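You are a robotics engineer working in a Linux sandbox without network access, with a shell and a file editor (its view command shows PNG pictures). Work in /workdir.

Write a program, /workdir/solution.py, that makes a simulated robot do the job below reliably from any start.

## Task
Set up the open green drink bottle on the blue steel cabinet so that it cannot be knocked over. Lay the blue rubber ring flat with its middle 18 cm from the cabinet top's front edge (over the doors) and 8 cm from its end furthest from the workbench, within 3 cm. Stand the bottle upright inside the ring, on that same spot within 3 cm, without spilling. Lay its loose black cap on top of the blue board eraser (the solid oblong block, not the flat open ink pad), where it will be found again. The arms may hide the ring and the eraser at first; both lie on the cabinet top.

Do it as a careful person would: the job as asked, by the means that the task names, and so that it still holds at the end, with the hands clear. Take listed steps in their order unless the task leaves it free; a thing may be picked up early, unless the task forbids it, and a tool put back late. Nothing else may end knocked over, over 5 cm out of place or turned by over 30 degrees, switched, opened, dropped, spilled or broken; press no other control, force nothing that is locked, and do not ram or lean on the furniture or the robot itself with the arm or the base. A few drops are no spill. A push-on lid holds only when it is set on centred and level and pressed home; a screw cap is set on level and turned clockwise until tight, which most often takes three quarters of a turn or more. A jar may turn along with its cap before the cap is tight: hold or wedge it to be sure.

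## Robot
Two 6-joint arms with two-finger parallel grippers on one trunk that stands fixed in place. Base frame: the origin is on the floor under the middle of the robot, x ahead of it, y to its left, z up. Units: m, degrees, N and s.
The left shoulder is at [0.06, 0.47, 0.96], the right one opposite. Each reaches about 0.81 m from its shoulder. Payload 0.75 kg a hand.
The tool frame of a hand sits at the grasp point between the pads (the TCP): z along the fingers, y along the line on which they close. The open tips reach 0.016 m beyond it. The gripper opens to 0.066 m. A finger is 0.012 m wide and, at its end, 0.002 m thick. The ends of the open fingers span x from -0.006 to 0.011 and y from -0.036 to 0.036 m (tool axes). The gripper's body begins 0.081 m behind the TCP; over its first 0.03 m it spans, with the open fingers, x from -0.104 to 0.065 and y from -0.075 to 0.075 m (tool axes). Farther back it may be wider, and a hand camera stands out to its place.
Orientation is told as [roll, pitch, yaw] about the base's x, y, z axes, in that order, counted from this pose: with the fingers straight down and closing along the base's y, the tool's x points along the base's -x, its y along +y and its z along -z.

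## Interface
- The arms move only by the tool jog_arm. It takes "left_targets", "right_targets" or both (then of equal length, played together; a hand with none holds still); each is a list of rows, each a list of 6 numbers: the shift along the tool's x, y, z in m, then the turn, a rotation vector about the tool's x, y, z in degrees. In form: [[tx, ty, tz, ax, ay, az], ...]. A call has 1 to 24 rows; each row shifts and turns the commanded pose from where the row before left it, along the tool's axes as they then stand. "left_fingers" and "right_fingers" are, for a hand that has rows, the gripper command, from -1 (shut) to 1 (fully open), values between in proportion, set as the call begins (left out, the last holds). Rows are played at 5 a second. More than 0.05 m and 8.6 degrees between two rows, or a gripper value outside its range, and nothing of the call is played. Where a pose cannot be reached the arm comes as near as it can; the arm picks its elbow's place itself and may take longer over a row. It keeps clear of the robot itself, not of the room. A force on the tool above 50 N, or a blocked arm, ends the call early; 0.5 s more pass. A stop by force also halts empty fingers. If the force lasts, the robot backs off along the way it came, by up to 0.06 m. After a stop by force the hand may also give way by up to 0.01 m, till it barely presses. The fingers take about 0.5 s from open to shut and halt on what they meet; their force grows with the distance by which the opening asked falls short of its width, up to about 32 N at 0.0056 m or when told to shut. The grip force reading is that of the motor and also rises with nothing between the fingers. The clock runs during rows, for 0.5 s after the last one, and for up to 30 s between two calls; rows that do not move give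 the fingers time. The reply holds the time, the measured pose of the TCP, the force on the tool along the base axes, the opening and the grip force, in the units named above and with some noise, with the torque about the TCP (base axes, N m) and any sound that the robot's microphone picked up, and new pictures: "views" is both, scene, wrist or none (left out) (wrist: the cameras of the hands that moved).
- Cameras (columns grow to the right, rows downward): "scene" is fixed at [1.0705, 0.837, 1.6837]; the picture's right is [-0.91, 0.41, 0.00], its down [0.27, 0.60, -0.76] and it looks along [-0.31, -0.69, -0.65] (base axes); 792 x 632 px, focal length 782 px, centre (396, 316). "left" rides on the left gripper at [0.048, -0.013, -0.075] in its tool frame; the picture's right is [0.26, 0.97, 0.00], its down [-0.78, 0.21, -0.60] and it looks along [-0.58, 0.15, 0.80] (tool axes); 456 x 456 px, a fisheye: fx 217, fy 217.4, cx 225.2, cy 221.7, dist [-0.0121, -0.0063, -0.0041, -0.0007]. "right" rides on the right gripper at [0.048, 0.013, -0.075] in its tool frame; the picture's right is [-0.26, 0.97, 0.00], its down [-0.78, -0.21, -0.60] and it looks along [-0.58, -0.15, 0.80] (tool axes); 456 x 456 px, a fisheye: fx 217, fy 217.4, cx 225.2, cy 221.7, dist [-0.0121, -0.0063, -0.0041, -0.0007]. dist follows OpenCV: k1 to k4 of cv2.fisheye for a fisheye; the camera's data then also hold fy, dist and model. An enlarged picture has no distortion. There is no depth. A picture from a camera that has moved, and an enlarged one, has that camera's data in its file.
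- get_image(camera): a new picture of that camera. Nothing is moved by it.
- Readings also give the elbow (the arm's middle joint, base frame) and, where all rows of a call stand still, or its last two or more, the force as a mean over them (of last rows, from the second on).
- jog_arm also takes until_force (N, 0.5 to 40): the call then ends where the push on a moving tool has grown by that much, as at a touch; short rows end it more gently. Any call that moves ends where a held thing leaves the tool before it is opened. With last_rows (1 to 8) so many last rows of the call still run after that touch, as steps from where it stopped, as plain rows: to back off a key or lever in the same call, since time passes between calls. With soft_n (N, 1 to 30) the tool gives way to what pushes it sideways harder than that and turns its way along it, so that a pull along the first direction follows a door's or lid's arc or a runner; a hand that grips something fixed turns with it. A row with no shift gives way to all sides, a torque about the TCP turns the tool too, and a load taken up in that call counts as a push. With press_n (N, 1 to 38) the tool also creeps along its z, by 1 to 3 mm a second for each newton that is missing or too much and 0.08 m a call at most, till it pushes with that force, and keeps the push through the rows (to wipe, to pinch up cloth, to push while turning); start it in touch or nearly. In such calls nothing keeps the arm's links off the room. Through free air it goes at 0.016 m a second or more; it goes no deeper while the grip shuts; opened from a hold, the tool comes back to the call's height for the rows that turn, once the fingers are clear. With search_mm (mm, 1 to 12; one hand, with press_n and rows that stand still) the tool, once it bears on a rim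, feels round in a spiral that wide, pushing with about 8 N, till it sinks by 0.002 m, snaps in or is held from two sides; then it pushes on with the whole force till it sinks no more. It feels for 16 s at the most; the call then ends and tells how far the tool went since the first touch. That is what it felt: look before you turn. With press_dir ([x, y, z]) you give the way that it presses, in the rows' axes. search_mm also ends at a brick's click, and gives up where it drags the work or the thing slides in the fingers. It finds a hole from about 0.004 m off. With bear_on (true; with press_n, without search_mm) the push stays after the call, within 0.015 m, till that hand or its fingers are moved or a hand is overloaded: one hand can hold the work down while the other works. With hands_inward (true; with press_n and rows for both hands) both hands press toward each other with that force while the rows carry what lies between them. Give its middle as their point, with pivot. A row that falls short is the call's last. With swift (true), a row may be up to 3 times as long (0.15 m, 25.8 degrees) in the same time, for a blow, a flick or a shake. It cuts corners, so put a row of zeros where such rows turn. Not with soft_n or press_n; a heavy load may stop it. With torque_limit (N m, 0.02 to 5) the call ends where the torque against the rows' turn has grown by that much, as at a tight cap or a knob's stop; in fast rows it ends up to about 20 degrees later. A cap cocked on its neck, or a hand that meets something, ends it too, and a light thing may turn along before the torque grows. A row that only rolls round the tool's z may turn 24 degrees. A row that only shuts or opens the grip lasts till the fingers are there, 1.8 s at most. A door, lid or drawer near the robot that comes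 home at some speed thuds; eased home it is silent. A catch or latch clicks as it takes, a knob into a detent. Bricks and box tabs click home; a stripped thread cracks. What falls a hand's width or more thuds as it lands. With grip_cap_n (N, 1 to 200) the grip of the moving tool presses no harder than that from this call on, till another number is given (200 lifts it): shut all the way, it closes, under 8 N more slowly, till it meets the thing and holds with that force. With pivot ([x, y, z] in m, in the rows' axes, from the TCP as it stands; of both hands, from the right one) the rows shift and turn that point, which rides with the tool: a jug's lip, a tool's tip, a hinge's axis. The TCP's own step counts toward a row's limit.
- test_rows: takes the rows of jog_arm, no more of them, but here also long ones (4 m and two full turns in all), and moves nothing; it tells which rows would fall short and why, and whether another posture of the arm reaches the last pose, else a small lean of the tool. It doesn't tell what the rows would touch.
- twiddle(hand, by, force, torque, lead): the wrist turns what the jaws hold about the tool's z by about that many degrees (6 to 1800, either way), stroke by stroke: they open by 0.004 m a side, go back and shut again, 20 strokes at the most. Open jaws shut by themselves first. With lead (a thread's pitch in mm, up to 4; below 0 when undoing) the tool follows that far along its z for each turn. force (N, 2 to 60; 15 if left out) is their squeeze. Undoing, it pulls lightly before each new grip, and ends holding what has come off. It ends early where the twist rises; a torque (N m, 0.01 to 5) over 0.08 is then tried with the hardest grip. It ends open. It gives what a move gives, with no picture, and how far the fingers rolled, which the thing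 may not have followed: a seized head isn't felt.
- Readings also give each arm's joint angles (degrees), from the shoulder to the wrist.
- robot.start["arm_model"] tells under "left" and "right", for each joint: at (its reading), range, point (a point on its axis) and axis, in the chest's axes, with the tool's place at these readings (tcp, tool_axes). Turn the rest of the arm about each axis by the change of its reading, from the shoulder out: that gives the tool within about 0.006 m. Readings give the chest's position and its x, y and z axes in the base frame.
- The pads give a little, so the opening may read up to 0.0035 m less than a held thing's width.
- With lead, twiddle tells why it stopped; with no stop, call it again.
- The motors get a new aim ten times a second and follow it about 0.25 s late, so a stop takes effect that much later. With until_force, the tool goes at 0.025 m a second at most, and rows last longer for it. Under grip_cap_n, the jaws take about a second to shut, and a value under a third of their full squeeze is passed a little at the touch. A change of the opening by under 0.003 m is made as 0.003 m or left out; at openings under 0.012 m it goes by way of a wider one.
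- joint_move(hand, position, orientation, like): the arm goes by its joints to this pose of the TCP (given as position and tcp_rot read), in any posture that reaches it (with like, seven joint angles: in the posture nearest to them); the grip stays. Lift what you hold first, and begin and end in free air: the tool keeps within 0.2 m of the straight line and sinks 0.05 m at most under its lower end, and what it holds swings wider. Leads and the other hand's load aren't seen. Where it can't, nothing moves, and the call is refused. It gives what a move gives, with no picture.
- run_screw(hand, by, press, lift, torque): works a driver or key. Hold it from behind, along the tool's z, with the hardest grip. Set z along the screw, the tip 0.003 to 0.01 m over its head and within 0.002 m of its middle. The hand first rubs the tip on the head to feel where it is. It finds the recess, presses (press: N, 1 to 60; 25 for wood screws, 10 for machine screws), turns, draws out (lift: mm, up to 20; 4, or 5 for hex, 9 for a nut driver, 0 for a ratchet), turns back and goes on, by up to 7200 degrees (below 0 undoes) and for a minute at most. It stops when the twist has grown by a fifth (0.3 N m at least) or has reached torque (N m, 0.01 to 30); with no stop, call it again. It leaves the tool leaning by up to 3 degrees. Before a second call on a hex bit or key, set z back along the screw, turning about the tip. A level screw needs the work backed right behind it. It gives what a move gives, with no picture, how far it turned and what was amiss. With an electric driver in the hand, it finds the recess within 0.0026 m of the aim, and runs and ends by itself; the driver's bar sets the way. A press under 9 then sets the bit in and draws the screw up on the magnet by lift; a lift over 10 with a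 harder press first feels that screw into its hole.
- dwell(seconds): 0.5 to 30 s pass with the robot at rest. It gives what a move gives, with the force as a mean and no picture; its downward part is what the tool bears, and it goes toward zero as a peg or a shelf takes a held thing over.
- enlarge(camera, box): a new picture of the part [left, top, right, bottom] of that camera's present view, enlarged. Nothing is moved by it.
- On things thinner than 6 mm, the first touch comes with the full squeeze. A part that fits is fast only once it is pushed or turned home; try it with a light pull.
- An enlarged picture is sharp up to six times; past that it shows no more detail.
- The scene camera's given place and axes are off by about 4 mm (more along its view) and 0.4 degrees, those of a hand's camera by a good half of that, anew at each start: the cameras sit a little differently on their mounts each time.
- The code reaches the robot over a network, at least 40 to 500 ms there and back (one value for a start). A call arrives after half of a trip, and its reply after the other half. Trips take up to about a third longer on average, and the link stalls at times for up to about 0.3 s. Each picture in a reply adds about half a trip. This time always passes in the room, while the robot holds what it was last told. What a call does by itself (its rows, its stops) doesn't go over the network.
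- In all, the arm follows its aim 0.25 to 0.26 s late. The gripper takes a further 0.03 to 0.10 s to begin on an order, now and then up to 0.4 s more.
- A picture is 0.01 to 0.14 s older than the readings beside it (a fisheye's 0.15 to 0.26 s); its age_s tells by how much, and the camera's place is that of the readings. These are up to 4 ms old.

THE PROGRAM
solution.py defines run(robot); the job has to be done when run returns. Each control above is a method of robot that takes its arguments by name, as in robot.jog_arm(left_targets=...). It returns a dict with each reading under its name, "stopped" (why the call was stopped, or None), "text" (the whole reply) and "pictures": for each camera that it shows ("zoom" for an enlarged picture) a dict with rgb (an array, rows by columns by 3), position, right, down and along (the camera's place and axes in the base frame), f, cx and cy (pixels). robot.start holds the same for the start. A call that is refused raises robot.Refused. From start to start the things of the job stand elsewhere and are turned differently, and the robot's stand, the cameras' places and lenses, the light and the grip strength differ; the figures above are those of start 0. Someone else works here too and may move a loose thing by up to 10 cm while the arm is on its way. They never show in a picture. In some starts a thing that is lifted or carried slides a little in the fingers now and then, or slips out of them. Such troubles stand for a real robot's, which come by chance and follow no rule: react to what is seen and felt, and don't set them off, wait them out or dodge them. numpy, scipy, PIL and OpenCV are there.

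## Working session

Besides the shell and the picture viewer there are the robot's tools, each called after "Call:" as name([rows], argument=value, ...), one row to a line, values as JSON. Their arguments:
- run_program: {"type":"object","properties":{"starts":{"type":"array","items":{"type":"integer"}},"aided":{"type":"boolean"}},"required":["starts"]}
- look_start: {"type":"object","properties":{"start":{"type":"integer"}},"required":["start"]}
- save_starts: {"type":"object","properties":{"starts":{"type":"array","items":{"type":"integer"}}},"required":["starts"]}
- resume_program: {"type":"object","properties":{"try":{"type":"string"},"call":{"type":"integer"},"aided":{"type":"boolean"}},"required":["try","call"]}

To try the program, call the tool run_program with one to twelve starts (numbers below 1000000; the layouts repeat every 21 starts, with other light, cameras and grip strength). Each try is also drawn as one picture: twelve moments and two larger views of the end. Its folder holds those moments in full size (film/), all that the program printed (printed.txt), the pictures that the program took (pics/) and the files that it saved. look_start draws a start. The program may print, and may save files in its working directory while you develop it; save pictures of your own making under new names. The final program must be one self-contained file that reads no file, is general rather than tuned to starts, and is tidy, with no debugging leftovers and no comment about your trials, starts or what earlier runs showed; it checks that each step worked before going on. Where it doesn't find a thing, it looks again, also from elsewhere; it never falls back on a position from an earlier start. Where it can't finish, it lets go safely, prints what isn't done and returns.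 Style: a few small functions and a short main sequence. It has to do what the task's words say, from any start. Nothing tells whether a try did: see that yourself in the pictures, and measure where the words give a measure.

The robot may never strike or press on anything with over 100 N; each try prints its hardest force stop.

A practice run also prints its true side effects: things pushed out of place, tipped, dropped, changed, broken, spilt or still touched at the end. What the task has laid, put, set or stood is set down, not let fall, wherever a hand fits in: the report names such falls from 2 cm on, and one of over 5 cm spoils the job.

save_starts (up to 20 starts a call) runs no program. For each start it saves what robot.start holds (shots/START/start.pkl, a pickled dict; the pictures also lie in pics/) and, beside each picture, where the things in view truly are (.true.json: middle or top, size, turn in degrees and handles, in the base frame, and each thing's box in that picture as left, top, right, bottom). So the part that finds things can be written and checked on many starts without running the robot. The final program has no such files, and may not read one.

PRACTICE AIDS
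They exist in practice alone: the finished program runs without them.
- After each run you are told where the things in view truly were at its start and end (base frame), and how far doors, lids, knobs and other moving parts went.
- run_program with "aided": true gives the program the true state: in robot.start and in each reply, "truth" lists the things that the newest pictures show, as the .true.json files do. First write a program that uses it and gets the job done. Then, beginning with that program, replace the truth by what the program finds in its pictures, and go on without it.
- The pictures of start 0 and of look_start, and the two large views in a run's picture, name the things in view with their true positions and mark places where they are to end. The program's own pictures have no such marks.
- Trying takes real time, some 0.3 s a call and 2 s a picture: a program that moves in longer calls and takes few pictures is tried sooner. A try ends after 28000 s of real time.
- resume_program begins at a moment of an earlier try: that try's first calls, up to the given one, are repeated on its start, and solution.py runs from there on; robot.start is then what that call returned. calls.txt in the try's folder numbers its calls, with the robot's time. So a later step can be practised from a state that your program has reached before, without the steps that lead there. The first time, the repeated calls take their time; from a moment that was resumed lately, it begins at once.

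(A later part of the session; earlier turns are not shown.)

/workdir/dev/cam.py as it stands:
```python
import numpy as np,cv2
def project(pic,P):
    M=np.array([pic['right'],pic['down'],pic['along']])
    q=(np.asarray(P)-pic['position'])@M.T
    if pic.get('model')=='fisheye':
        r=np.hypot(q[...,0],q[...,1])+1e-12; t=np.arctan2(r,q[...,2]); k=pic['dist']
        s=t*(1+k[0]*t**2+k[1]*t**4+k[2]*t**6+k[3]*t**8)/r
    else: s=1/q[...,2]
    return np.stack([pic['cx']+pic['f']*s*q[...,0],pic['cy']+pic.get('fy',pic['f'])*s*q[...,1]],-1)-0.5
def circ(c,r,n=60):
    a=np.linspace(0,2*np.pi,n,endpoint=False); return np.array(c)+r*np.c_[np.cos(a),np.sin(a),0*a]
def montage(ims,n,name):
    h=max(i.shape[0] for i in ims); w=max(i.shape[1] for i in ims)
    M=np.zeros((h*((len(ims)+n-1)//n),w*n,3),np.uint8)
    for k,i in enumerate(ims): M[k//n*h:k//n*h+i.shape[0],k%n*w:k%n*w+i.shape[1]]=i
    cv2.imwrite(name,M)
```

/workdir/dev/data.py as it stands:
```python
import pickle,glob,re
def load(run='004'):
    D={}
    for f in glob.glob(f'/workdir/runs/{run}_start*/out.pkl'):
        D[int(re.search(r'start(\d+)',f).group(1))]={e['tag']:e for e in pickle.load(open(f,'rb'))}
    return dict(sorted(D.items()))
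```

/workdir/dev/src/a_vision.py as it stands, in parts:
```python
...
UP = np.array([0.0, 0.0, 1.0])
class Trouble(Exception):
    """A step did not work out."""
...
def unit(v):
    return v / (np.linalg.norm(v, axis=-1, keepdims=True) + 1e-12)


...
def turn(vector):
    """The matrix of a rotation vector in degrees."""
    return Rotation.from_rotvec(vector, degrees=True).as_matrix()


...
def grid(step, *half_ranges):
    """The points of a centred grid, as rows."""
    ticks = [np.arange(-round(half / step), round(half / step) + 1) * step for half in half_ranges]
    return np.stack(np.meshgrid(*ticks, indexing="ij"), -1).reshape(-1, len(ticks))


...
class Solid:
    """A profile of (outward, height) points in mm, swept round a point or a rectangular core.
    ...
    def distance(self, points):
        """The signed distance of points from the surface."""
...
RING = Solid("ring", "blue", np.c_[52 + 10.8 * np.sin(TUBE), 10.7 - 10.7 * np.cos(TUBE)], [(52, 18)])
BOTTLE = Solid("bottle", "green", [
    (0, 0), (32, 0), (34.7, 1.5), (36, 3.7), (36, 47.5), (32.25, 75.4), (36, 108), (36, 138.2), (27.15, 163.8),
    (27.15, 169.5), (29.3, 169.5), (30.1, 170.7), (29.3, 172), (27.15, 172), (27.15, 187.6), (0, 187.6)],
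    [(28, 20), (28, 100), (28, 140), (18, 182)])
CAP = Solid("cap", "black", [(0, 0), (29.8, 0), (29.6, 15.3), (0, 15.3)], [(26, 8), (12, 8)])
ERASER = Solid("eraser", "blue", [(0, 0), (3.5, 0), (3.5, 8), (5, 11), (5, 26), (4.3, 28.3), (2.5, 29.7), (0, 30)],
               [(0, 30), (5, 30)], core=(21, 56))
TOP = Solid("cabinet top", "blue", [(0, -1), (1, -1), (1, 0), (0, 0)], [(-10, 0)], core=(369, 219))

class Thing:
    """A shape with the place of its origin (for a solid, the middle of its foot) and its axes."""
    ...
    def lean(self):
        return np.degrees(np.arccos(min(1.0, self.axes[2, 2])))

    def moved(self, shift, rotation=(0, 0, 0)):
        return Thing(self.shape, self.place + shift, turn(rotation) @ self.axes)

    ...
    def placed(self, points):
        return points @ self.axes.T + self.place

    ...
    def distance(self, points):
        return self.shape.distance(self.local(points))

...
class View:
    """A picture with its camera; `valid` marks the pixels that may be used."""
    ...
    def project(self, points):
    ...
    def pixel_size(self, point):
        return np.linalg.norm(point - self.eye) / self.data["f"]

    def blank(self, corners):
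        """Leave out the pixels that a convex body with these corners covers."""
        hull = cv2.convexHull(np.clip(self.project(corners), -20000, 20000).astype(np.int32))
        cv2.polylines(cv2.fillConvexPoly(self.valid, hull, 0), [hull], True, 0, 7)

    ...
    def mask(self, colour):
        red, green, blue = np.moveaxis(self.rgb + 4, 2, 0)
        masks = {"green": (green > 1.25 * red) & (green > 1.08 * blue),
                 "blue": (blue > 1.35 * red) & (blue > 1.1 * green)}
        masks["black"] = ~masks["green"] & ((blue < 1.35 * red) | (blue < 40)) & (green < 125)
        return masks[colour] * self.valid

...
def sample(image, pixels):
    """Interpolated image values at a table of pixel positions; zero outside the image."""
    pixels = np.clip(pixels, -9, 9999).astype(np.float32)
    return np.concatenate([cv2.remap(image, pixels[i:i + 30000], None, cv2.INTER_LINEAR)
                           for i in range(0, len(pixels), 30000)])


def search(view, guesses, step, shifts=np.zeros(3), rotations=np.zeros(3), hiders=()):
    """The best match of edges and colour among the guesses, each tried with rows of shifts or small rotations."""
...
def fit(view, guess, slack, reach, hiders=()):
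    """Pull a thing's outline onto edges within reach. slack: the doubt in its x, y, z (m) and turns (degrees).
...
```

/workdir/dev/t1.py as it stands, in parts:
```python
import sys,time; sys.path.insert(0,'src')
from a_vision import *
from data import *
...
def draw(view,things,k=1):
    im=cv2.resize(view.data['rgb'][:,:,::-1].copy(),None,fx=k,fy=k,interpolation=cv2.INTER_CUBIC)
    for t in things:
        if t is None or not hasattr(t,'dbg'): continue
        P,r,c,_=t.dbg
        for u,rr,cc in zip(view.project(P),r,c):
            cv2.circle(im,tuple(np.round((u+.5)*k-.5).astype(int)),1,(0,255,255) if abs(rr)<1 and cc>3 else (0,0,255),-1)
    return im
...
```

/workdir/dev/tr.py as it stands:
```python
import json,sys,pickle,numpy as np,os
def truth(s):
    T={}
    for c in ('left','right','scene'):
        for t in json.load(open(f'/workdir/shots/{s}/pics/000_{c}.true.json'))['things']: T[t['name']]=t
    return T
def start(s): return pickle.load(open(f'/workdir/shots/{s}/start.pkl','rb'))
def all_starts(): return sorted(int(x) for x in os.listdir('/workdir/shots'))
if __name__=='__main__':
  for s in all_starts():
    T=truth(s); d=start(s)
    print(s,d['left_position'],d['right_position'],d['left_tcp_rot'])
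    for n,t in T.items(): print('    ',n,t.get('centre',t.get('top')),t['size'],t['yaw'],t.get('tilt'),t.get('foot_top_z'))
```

View /workdir/dev/a.png

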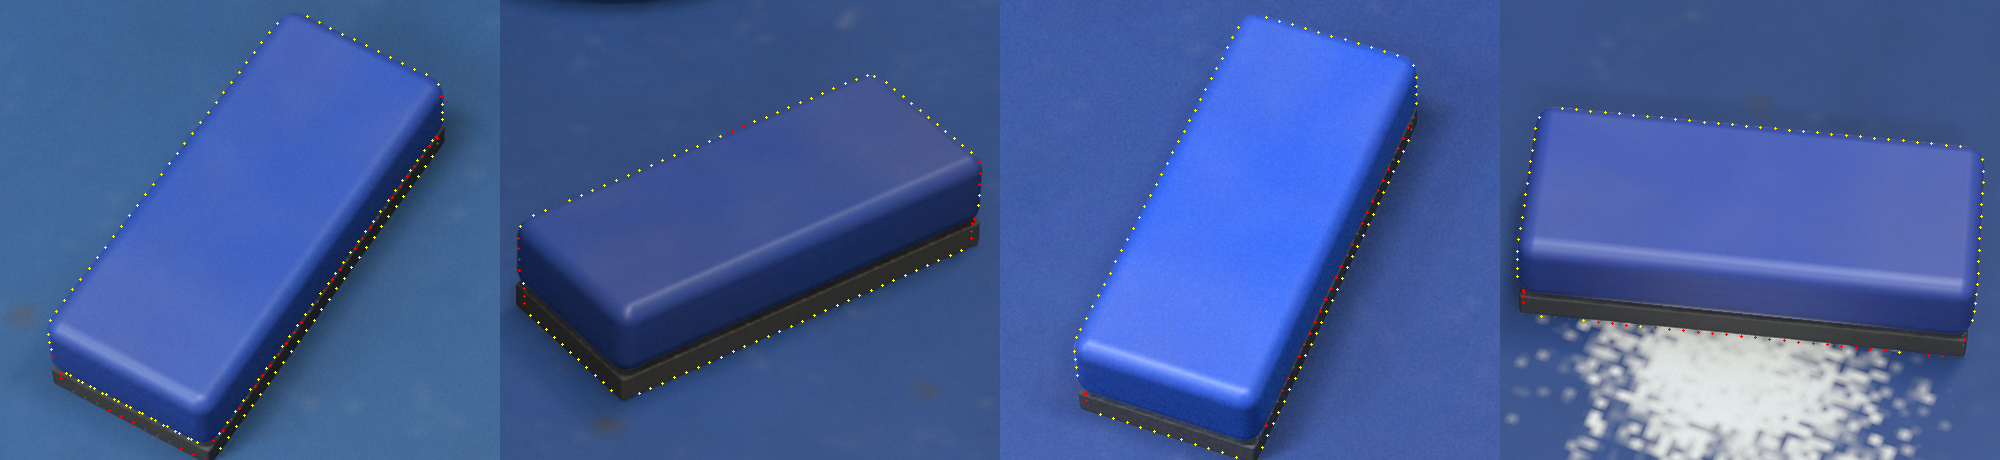

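```bash
cd /workdir/dev; python3 - <<'E'
s=open('src/a_vision.py').read()
s=s.replace('''ERASER = Solid("eraser", "blue", [(0, 0), (3.5, 0), (3.5, 8), (5, 11), (5, 26), (4.3, 28.3), (2.5, 29.7), (0, 30)],
               [(0, 30), (5, 30)], core=(21, 56))''','''ERASER = Solid("eraser", "blue", [
    (0, 0), (3.8, 0), (2, 8), (4.3, 9.5), (5, 12), (5, 26), (4.3, 28.3), (2.5, 29.7), (0, 30)],
    [(0, 30), (5, 30)], core=(21, 56))''')
open('src/a_vision.py','w').write(s)
E
cat > src/b_world.py <<'E'


# ---------------------------------------------------------------- the cabinet and what is on it

CABINET_HEIGHT = 0.9
# In the cabinet top's frame: x toward the workbench, y toward the doors, z up.
RING_SPOT = np.array([-0.37 + 0.08, 0.22 - 0.18, 0.0])
CABINET_BLOCK = np.array([(-0.37, -0.22, -0.9), (0.37, 0.22, 0.0)])
WALL_BLOCK = np.array([(-3.0, -1.0, -0.9), (3.0, -0.225, 2.0)])
FIRST_AID_BLOCK = np.array([(-0.185, -0.23, 0.345), (0.19, -0.062, 0.8)])
SEEN = 0.5  # the share of an outline that must lie on edges for a thing to count as seen


def block_distance(block, points):
    beyond = np.abs(points - block.mean(0)) - (block[1] - block[0]) / 2
    return np.linalg.norm(np.maximum(beyond, 0), axis=-1) + np.minimum(beyond.max(-1), 0)


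class Scene:
    """The cabinet top and the last seen places of the things on it."""

    def __init__(self, robot):
        self.robot, self.top, self.things = robot, None, {}
        self.camera = View(robot.start["pictures"]["scene"])

    def view(self, thing=None):
        """A new scene picture, enlarged round a thing if one is given."""
        if thing is None:
            view = View(self.robot.get_image(camera="scene")["pictures"]["scene"])
        else:
            size = np.array(self.camera.valid.shape[::-1])
            half = max(0.085, thing.shape.height / 2 + 0.025) / self.camera.pixel_size(thing.middle())
            middle = np.clip(self.camera.project(thing.middle()), half, size - half)
            box = np.r_[middle - half, middle + half].astype(int).tolist()
            view = View(self.robot.enlarge(camera="scene", box=box)["pictures"]["zoom"])
        if self.top is not None:
            view.blank(self.top.placed(np.stack(np.meshgrid(*FIRST_AID_BLOCK.T), -1).reshape(-1, 3)))
        return view

    def others(self, shape):
        return [thing for thing in self.things.values() if thing.shape is not shape]

    def find_top(self):
        """Find the cabinet top. The bottle's apparent size tells its distance, and so the top's height."""
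        view = self.view()
        bottle = search(view, [Thing(BOTTLE, [0.5, 0, CABINET_HEIGHT])], 0.005, grid(0.005, 0.35, 0.5, 0))
        bottle = self.measure(bottle, [0.03, 0.03, 0.03, 0.5, 0.5, 0])
        spots = grid(0.02, 0.6, 0.7, 0) + [0.7, 0, bottle.place[2]]
        blue = spots[sample(view.mask("blue"), view.project(spots)[None])[0] > 0.5]
        if bottle.support < SEEN or not len(blue):
            raise Trouble("the bottle on the cabinet is not to be seen")
        guesses = [Thing(TOP, np.median(blue, 0), turn(UP * yaw)) for yaw in range(0, 180, 3)]
        top = search(view, guesses, 0.016, grid(0.016, 0.26, 0.26, 0))
        top = search(view, [top.moved(0, UP * yaw) for yaw in grid(0.5, 4)], 0.004, grid(0.004, 0.08, 0.08, 0))
        top = fit(view, top, [0.01, 0.01, 0.002, 0.4, 0.4, 1], 0.008, [bottle])
        if top.support < 0.35:
            raise Trouble("the cabinet top is not to be seen")
        # The back stands against the wall, so the doors are on the robot's side.
        self.top = top.moved(0, top.axes[:, 2] * (180 if top.local(np.zeros(3))[1] < 0 else 0))
        self.top.place += unit(top.place - view.eye) * self.top.local(bottle.place)[2] / unit(top.place - view.eye)[2]
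        self.things[BOTTLE] = bottle
        self.top.support, self.top.dbg = top.support, top.dbg  #DEV

    def measure(self, guess, slack, spread=0.012):
        """Fit a thing in an enlarged picture, near where it is thought to be."""
        view, hiders = self.view(guess), self.others(guess.shape)
        plane = view.axes if slack[2] > 0.003 else self.top.axes
        near = search(view, [guess], 0.0015, grid(0.0015, spread, spread, 0) @ plane.T, hiders=hiders)
        return fit(view, near, slack, 0.004, hiders)

    def sweep_top(self, view, shape):
        """The best match for a shape that lies anywhere on the top."""
        middle = np.array([-0.18, 0.0, 0.0])
        guesses = [Thing(shape, self.top.placed(middle), self.top.axes @ turn(UP * yaw))
                   for yaw in (np.arange(0, 180, 7.5) if shape is ERASER else [0])]
        return search(view, guesses, 0.005, (grid(0.005, 0.36, 0.21, 0) - middle) @ self.top.axes.T)

    def find(self, shape):
        """Look for a resting thing where it was last, then all over the top. None if it is not seen."""
        slack = [0.01, 0.01, 0.0005, 0.2, 0.2, 3 if shape is ERASER else 0]
        thing = self.measure(self.things[shape], slack) if shape in self.things else None
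        if thing is None or thing.support < SEEN:
            thing = self.measure(self.sweep_top(self.view(), shape), slack)
        log('find', thing)  #DEV
        if thing.support < SEEN:
            return None
        self.things[shape] = thing
        return thing

    def clearance(self, points, radii, skip=()):
        """For poses x spheres: the least gap to each obstacle as a share of the gap that is wished for there."""
        local = self.top.local(points)
        gaps = [(block_distance(WALL_BLOCK, local), 0.03), (block_distance(FIRST_AID_BLOCK, local), 0.04)]
        if TOP not in skip:
            gaps.append((block_distance(CABINET_BLOCK, local), 0.012))
        gaps += [(thing.distance(points), 0.04 if shape is BOTTLE else 0.015)
                 for shape, thing in self.things.items() if shape not in skip]
        return np.stack([(gap - radii).min(-1) / wish for gap, wish in gaps], -1)
E
cat > src/z_dev.py <<'E'
np.set_printoptions(precision=1, suppress=True, linewidth=200)  #DEV
def log(tag, t=None, *more):  #DEV
    if isinstance(t, Thing): print(tag, getattr(t.shape, 'name', ''), t.place * 1e3, 'lean %.1f sup %.2f sc %.2f' % (t.lean(), t.support, getattr(t, 'score', 0)), *more)  #DEV
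    else: print(tag, t, *more)  #DEV
E
cat > build.py <<'E'
import glob,sys
s=''.join(open(f).read() for f in sorted(glob.glob('/workdir/dev/src/?_*.py')))
open('/workdir/dev/sol.py','w').write(s)
if 'final' in sys.argv: s=''.join(l for l in s.splitlines(True) if '#DEV' not in l)
open('/workdir/solution.py','w').write(s)
compile(s,'s','exec');print(len(s.splitlines()),'lines')
E
python3 build.py; sed -i 's/^from a_vision import \*/from sol import */' t1.py
cat > t2.py <<'E'
from t1 import *
import tr,sol
from multiprocessing import Pool
cv2.setNumThreads(1); sol.log=lambda *a:None
class Fake:
    def __init__(s,d):s.start=d
    def get_image(s,camera):return s.start
    def enlarge(s,camera,box):
        p=dict(s.start['pictures']['scene']);k=632/(box[3]-box[1]);c=np.array([box[0]+box[2],box[1]+box[3]])/2
        o=np.array([396,316])-k*c
        p['rgb']=cv2.warpAffine(p['rgb'],np.array([[k,0,o[0]+k/2-.5],[0,k,o[1]+k/2-.5]]),(792,632),flags=cv2.INTER_CUBIC)
        p['f']*=k;p['cx']=p['cx']*k+o[0];p['cy']=p['cy']*k+o[1]
        return {'pictures':{'zoom':p}}
def one(s):
    d=tr.start(s);T=tr.truth(s);t0=time.time();sc=Scene(Fake(d));sol.SEEN=0.0
    try:sc.find_top()
    except Trouble as e:return s,'%d %s'%(s,e),True,draw(sc.camera,[]),[1]*9
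    top=sc.top;tt=T['steel cabinet top'];tt=Thing(TOP,tt['top'],turn(UP*(tt['yaw']+180)))
    off=sc.things[BOTTLE].middle()-T['drink bottle']['centre'];e=top.placed(RING_SPOT)-off-tt.placed(RING_SPOT)
    o='%d spot %s %.2f lean %.1f bottle %.2f'%(s,e*1e3,top.support,top.lean(),sc.things[BOTTLE].support)
    bad=np.linalg.norm(e)>.009;S_=[np.linalg.norm(e)*10,top.support,top.lean()/100];res=[top];v=sc.view()
    for n,S in (('ball ring',RING),('lid',CAP),('board eraser',ERASER)):
        t=sc.sweep_top(v,S)
        e=(t.place-off-T[n]['centre'])[:2]*1e3;bad|=np.linalg.norm(e)>12
        w=sc.view();w.blank(t.placed(S.mesh.reshape(-1,3)));t2=sc.sweep_top(w,S);S_+=[t.score,t2.score]
        o+=' | %s %s %.2f %.2f'%(S.name,e,t.score,t2.score)
    return s,o+' %.1fs'%(time.time()-t0),bad,draw(v,res),S_
if __name__=='__main__':
    R=Pool(2).map(one,tr.all_starts())
    for r in R[:1]+[r for r in R if r[2]]:print(r[1])
    print(np.sort([r[4] for r in R if not r[2]],0)[[0,1,2,5,35,-3,-2,-1]]*100)
    B=[cv2.resize(r[3],None,fx=.7,fy=.7,interpolation=cv2.INTER_AREA) for r in R if r[2]][:6]
    if B:montage(B,3,'a.png')
E
time OMP_NUM_THREADS=1 python3 t2.py
```

```text
429 lines
0 spot [ 2.4 10.9  1.8] 0.71 lean 0.6 bottle 0.56 | ring [2.4 0.4] 0.59 0.21 | cap [0.8 4.4] 0.54 0.24 | eraser [2.9 7.2] 0.56 0.39 8.2s
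0 spot [ 2.4 10.9  1.8] 0.71 lean 0.6 bottle 0.56 | ring [2.4 0.4] 0.59 0.21 | cap [0.8 4.4] 0.54 0.24 | eraser [2.9 7.2] 0.56 0.39 8.2s
2 spot [3.5 8.1 2.3] 0.67 lean 0.9 bottle 0.47 | ring [3.8 0.4] 0.69 0.23 | cap [4.2 0.1] 0.62 0.25 | eraser [ 1.  -2.8] 0.62 0.53 8.1s
3 spot [ 1.  11.2  0.4] 0.71 lean 0.1 bottle 0.36 | ring [1.8 1.4] 0.79 0.24 | cap [-1.6 -1. ] 0.64 0.29 | eraser [-0.9  3. ] 0.77 0.83 7.8s
4 spot [ 8.3 16.3  1. ] 0.78 lean 0.4 bottle 0.50 | ring [3.6 0.8] 0.73 0.34 | cap [1.2 1.7] 0.76 0.20 | eraser [2.7 6.7] 0.76 0.56 8.0s
5 spot [12.5 -5.8 -0.1] 0.45 lean 0.6 bottle 0.46 | ring [0.  1.3] 0.73 0.23 | cap [-3.3 -0.1] 0.61 0.26 | eraser [ 0.5 -1.9] 0.70 0.53 8.0s
6 spot [ 3.2 11.1  0.2] 0.64 lean 0.0 bottle 0.49 | ring [ 1.5 -0.5] 0.74 0.27 | cap [ 0.4 -1.6] 0.65 0.31 | eraser [3.1 1.5] 0.68 0.64 8.1s
8 spot [ 7.7 10.2 -0.8] 0.66 lean 0.0 bottle 0.34 | ring [0.7 3.4] 0.63 0.26 | cap [ 2.7 -0.4] 0.72 0.15 | eraser [6.6 0.3] 0.72 0.61 8.0s
10 spot [-0.7  9.1  0.3] 0.76 lean 0.1 bottle 0.46 | ring [ 2.  -5.1] 0.78 0.25 | cap [-0.7 -0.2] 0.63 0.23 | eraser [ 1.4 -0.3] 0.74 0.66 8.0s
14 spot [ 5.5 18.   1.9] 0.75 lean 0.9 bottle 0.47 | ring [1.4 2. ] 0.71 0.25 | cap [0.7 1.7] 0.73 0.24 | eraser [1.  5.6] 0.74 0.55 7.6s
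15 spot [ 3.9 -4.4  0. ] 0.66 lean 0.1 bottle 0.43 | ring [ 2.4 14.3] 0.24 0.20 | cap [ 0.1 -0.8] 0.78 0.35 | eraser [-0.2 -2.7] 0.68 0.43 7.5s
16 spot [-1.  12.4  1.1] 0.91 lean 0.8 bottle 0.41 | ring [-2.1  5. ] 0.69 0.27 | cap [-0.9 -0.6] 0.60 0.24 | eraser [-0.5  7.3] 0.72 0.65 8.1s
17 spot [ 1.1 12.   0.2] 0.71 lean 0.1 bottle 0.44 | ring [0.4 0.9] 0.77 0.25 | cap [ 0.8 -1.5] 0.69 0.31 | eraser [ 0.2 -6.5] 0.65 0.57 8.5s
18 spot [ 5.9 18.   2.4] 0.71 lean 1.1 bottle 0.49 | ring [3.1 9.3] 0.73 0.22 | cap [2.6 5.8] 0.58 0.23 | eraser [ 4.9 10.7] 0.73 0.56 8.6s
21 spot [ 1.9 10.3  2. ] 0.73 lean 0.8 bottle 0.63 | ring [ 5.6 10.3] 0.68 0.23 | cap [0.4 3.8] 0.53 0.25 | eraser [2.5 6.5] 0.72 0.52 7.8s
25 spot [ 3.5 12.6  0.3] 0.77 lean 0.2 bottle 0.48 | ring [ 2.  -1.3] 0.69 0.34 | cap [1.1 1.4] 0.73 0.29 | eraser [2.3 4.4] 0.73 0.69 8.1s
27 spot [ 5.4 14.3  0.3] 0.73 lean 0.3 bottle 0.44 | ring [ 0.6 -0.7] 0.68 0.24 | cap [2.1 1.4] 0.72 0.30 | eraser [1.3 1.5] 0.67 0.70 8.1s
28 spot [ 6.4 14.7  0.3] 0.82 lean 0.0 bottle 0.55 | ring [-1.4 -5.1] 0.71 0.27 | cap [0.3 0.3] 0.66 0.24 | eraser [1.  2.2] 0.69 0.67 7.9s
30 spot [ 6.6 14.8  0.2] 0.82 lean 0.2 bottle 0.49 | ring [ 4.1 -2.6] 0.65 0.20 | cap [-0.3 -0.1] 0.70 0.23 | eraser [2.2 2.8] 0.67 0.75 7.9s
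33 spot [ 6.4 12.1  0.6] 0.76 lean 0.6 bottle 0.45 | ring [ 4.8 -0.3] 0.65 0.23 | cap [3.  1.2] 0.64 0.26 | eraser [3.7 0.7] 0.61 0.61 8.0s
38 spot [ 1.3 10.2  3. ] 0.75 lean 1.1 bottle 0.46 | ring [ 0.4 -0. ] 0.64 0.28 | cap [ 1.3 -2.2] 0.64 0.22 | eraser [4.6 3.1] 0.56 0.48 7.9s
39 spot [-1.5  5.4 -0.1] 0.72 lean 0.4 bottle 0.53 | ring [1.8 3.4] 0.57 0.15 | cap [-0.5  3.2] 0.48 0.19 | eraser [354.2 181.9] 0.54 0.50 7.7s
42 spot [ 5.8 17.8  3. ] 0.80 lean 1.1 bottle 0.59 | ring [2.  3.7] 0.65 0.26 | cap [0.6 0.7] 0.69 0.20 | eraser [6.2 6.8] 0.68 0.58 7.6s
43 spot [ 3.  14.2  0.4] 0.70 lean 0.4 bottle 0.46 | ring [2.8 1.3] 0.70 0.23 | cap [2.9 1.7] 0.74 0.29 | eraser [3.2 3.5] 0.76 0.69 8.3s
45 spot [1.3 9.3 2.1] 0.87 lean 0.8 bottle 0.52 | ring [2.6 6.8] 0.72 0.32 | cap [-1.5  4.1] 0.61 0.25 | eraser [2.8 4.9] 0.75 0.72 7.5s
46 spot [ 5.5 13.4  2.5] 0.70 lean 0.9 bottle 0.43 | ring [4.4 0.9] 0.64 0.26 | cap [2.5 2. ] 0.61 0.23 | eraser [0.1 3.5] 0.66 0.59 7.7s
49 spot [ 4.2 10.   0.2] 0.61 lean 0.0 bottle 0.47 | ring [ 1.3 -0.1] 0.79 0.27 | cap [5. 1.] 0.63 0.33 | eraser [2.3 0.4] 0.74 0.65 7.8s
50 spot [ 9.1 13.9 -0.3] 0.80 lean 0.3 bottle 0.50 | ring [1.7 0.2] 0.68 0.28 | cap [3.9 3.3] 0.73 0.27 | eraser [4.1 1. ] 0.76 0.72 7.8s
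51 spot [-10.1  -4.9   0.1] 0.62 lean 0.2 bottle 0.43 | ring [ 1.9 -3.8] 0.63 0.22 | cap [ 0.  -0.5] 0.71 0.28 | eraser [2.2 0.5] 0.63 0.62 7.8s
53 spot [-10.4  -1.1   0.5] 0.71 lean 0.6 bottle 0.50 | ring [1.6 1.2] 0.75 0.24 | cap [2.6 1.6] 0.60 0.27 | eraser [2.4 4. ] 0.77 0.58 7.9s
55 spot [2.9 9.2 0.1] 0.64 lean 0.0 bottle 0.47 | ring [1.9 0.8] 0.75 0.31 | cap [4.4 0. ] 0.69 0.33 | eraser [ 4.2 -0.8] 0.73 0.46 7.8s
56 spot [ 4.8 17.4  0. ] 0.78 lean 0.3 bottle 0.46 | ring [0.5 1.3] 0.61 0.19 | cap [0.2 1.2] 0.72 0.26 | eraser [0.4 4.8] 0.72 0.55 8.2s
59 spot [ 4.8 15.7  0.4] 0.81 lean 0.2 bottle 0.48 | ring [ 0.1 -5.1] 0.64 0.27 | cap [4.8 3.3] 0.68 0.24 | eraser [ 4.3 -1.9] 0.60 0.52 8.1s
60 spot [ 5.7 17.   1.4] 0.77 lean 0.5 bottle 0.50 | ring [1.3 0.3] 0.66 0.20 | cap [1.  0.9] 0.63 0.23 | eraser [2.2 4.6] 0.57 0.47 8.1s
61 spot [ 2.5 10.   2.6] 0.73 lean 1.1 bottle 0.57 | ring [-1.1  4.9] 0.77 0.28 | cap [-0.1 -0.5] 0.59 0.21 | eraser [2.  4.9] 0.75 0.81 8.0s
63 spot [-9.8  2.3  0.4] 0.66 lean 0.3 bottle 0.50 | ring [1.6 2.6] 0.72 0.23 | cap [2.  2.3] 0.70 0.28 | eraser [4.4 6. ] 0.72 0.61 7.9s
65 spot [ 9.3 13.1  0.3] 0.77 lean 0.3 bottle 0.44 | ring [ 2.4 -0.9] 0.66 0.19 | cap [5.7 1.7] 0.66 0.25 | eraser [6.2 2.5] 0.59 0.46 7.7s
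71 spot [ 5.6  9.7 -0.7] 0.65 lean 0.3 bottle 0.42 | ring [ 0.4 -1.8] 0.81 0.27 | cap [ 2.6 -0.4] 0.73 0.32 | eraser [ 5.2 -1.8] 0.74 0.66 8.1s
73 spot [ 1.  11.1  1.7] 0.69 lean 0.7 bottle 0.43 | ring [-2.7  4.5] 0.64 0.24 | cap [1.2 1.9] 0.57 0.30 | eraser [0.2 5.4] 0.68 0.52 7.7s
74 spot [ 3.5 16.3  0.7] 0.78 lean 0.3 bottle 0.51 | ring [-0.6  0.6] 0.74 0.32 | cap [2.2 3.9] 0.74 0.25 | eraser [2.2 7.3] 0.72 0.59 7.8s
75 spot [ 0.  14.6  0.2] 0.72 lean 0.0 bottle 0.48 | ring [ 0.9 -1.8] 0.71 0.30 | cap [1.3 1.4] 0.73 0.25 | eraser [ 1.4 -1.1] 0.78 0.81 8.1s
77 spot [ 2.9 12.7  0.3] 0.66 lean 0.4 bottle 0.50 | ring [ 1.  -0.5] 0.79 0.27 | cap [3.2 0.6] 0.64 0.31 | eraser [3.4 2.6] 0.76 0.65 8.2s
79 spot [ 4.8 19.9  1.3] 0.79 lean 0.9 bottle 0.48 | ring [4.6 5.8] 0.72 0.26 | cap [0.9 2.8] 0.64 0.22 | eraser [5.3 8.7] 0.73 0.67 8.0s
[[ 1.3 35.1  0.  47.5 12.7 50.2  2.9 50.2 41.1]
 [ 1.3 39.7  0.  51.5 15.  53.1  6.6 57.3 43. ]
 [ 2.3 63.8  0.  52.4 16.5 53.5 13.2 57.6 44.1]
 [ 3.8 64.9  0.1 59.2 18.7 56.2 20.4 61.  46.3]
 [ 8.5 80.5  0.8 77.3 34.2 76.1 31.2 77.2 73.8]
 [ 8.5 80.5  0.8 77.3 34.2 76.1 31.2 77.2 73.8]
 [ 8.6 83.1  0.9 80.3 36.  76.1 33.7 77.6 75.6]
 [ 8.7 87.5  1.  82.9 37.8 79.9 37.2 81.8 85.3]]
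real	5m19.418s
user	9m47.286s
sys	0m37.409s
```

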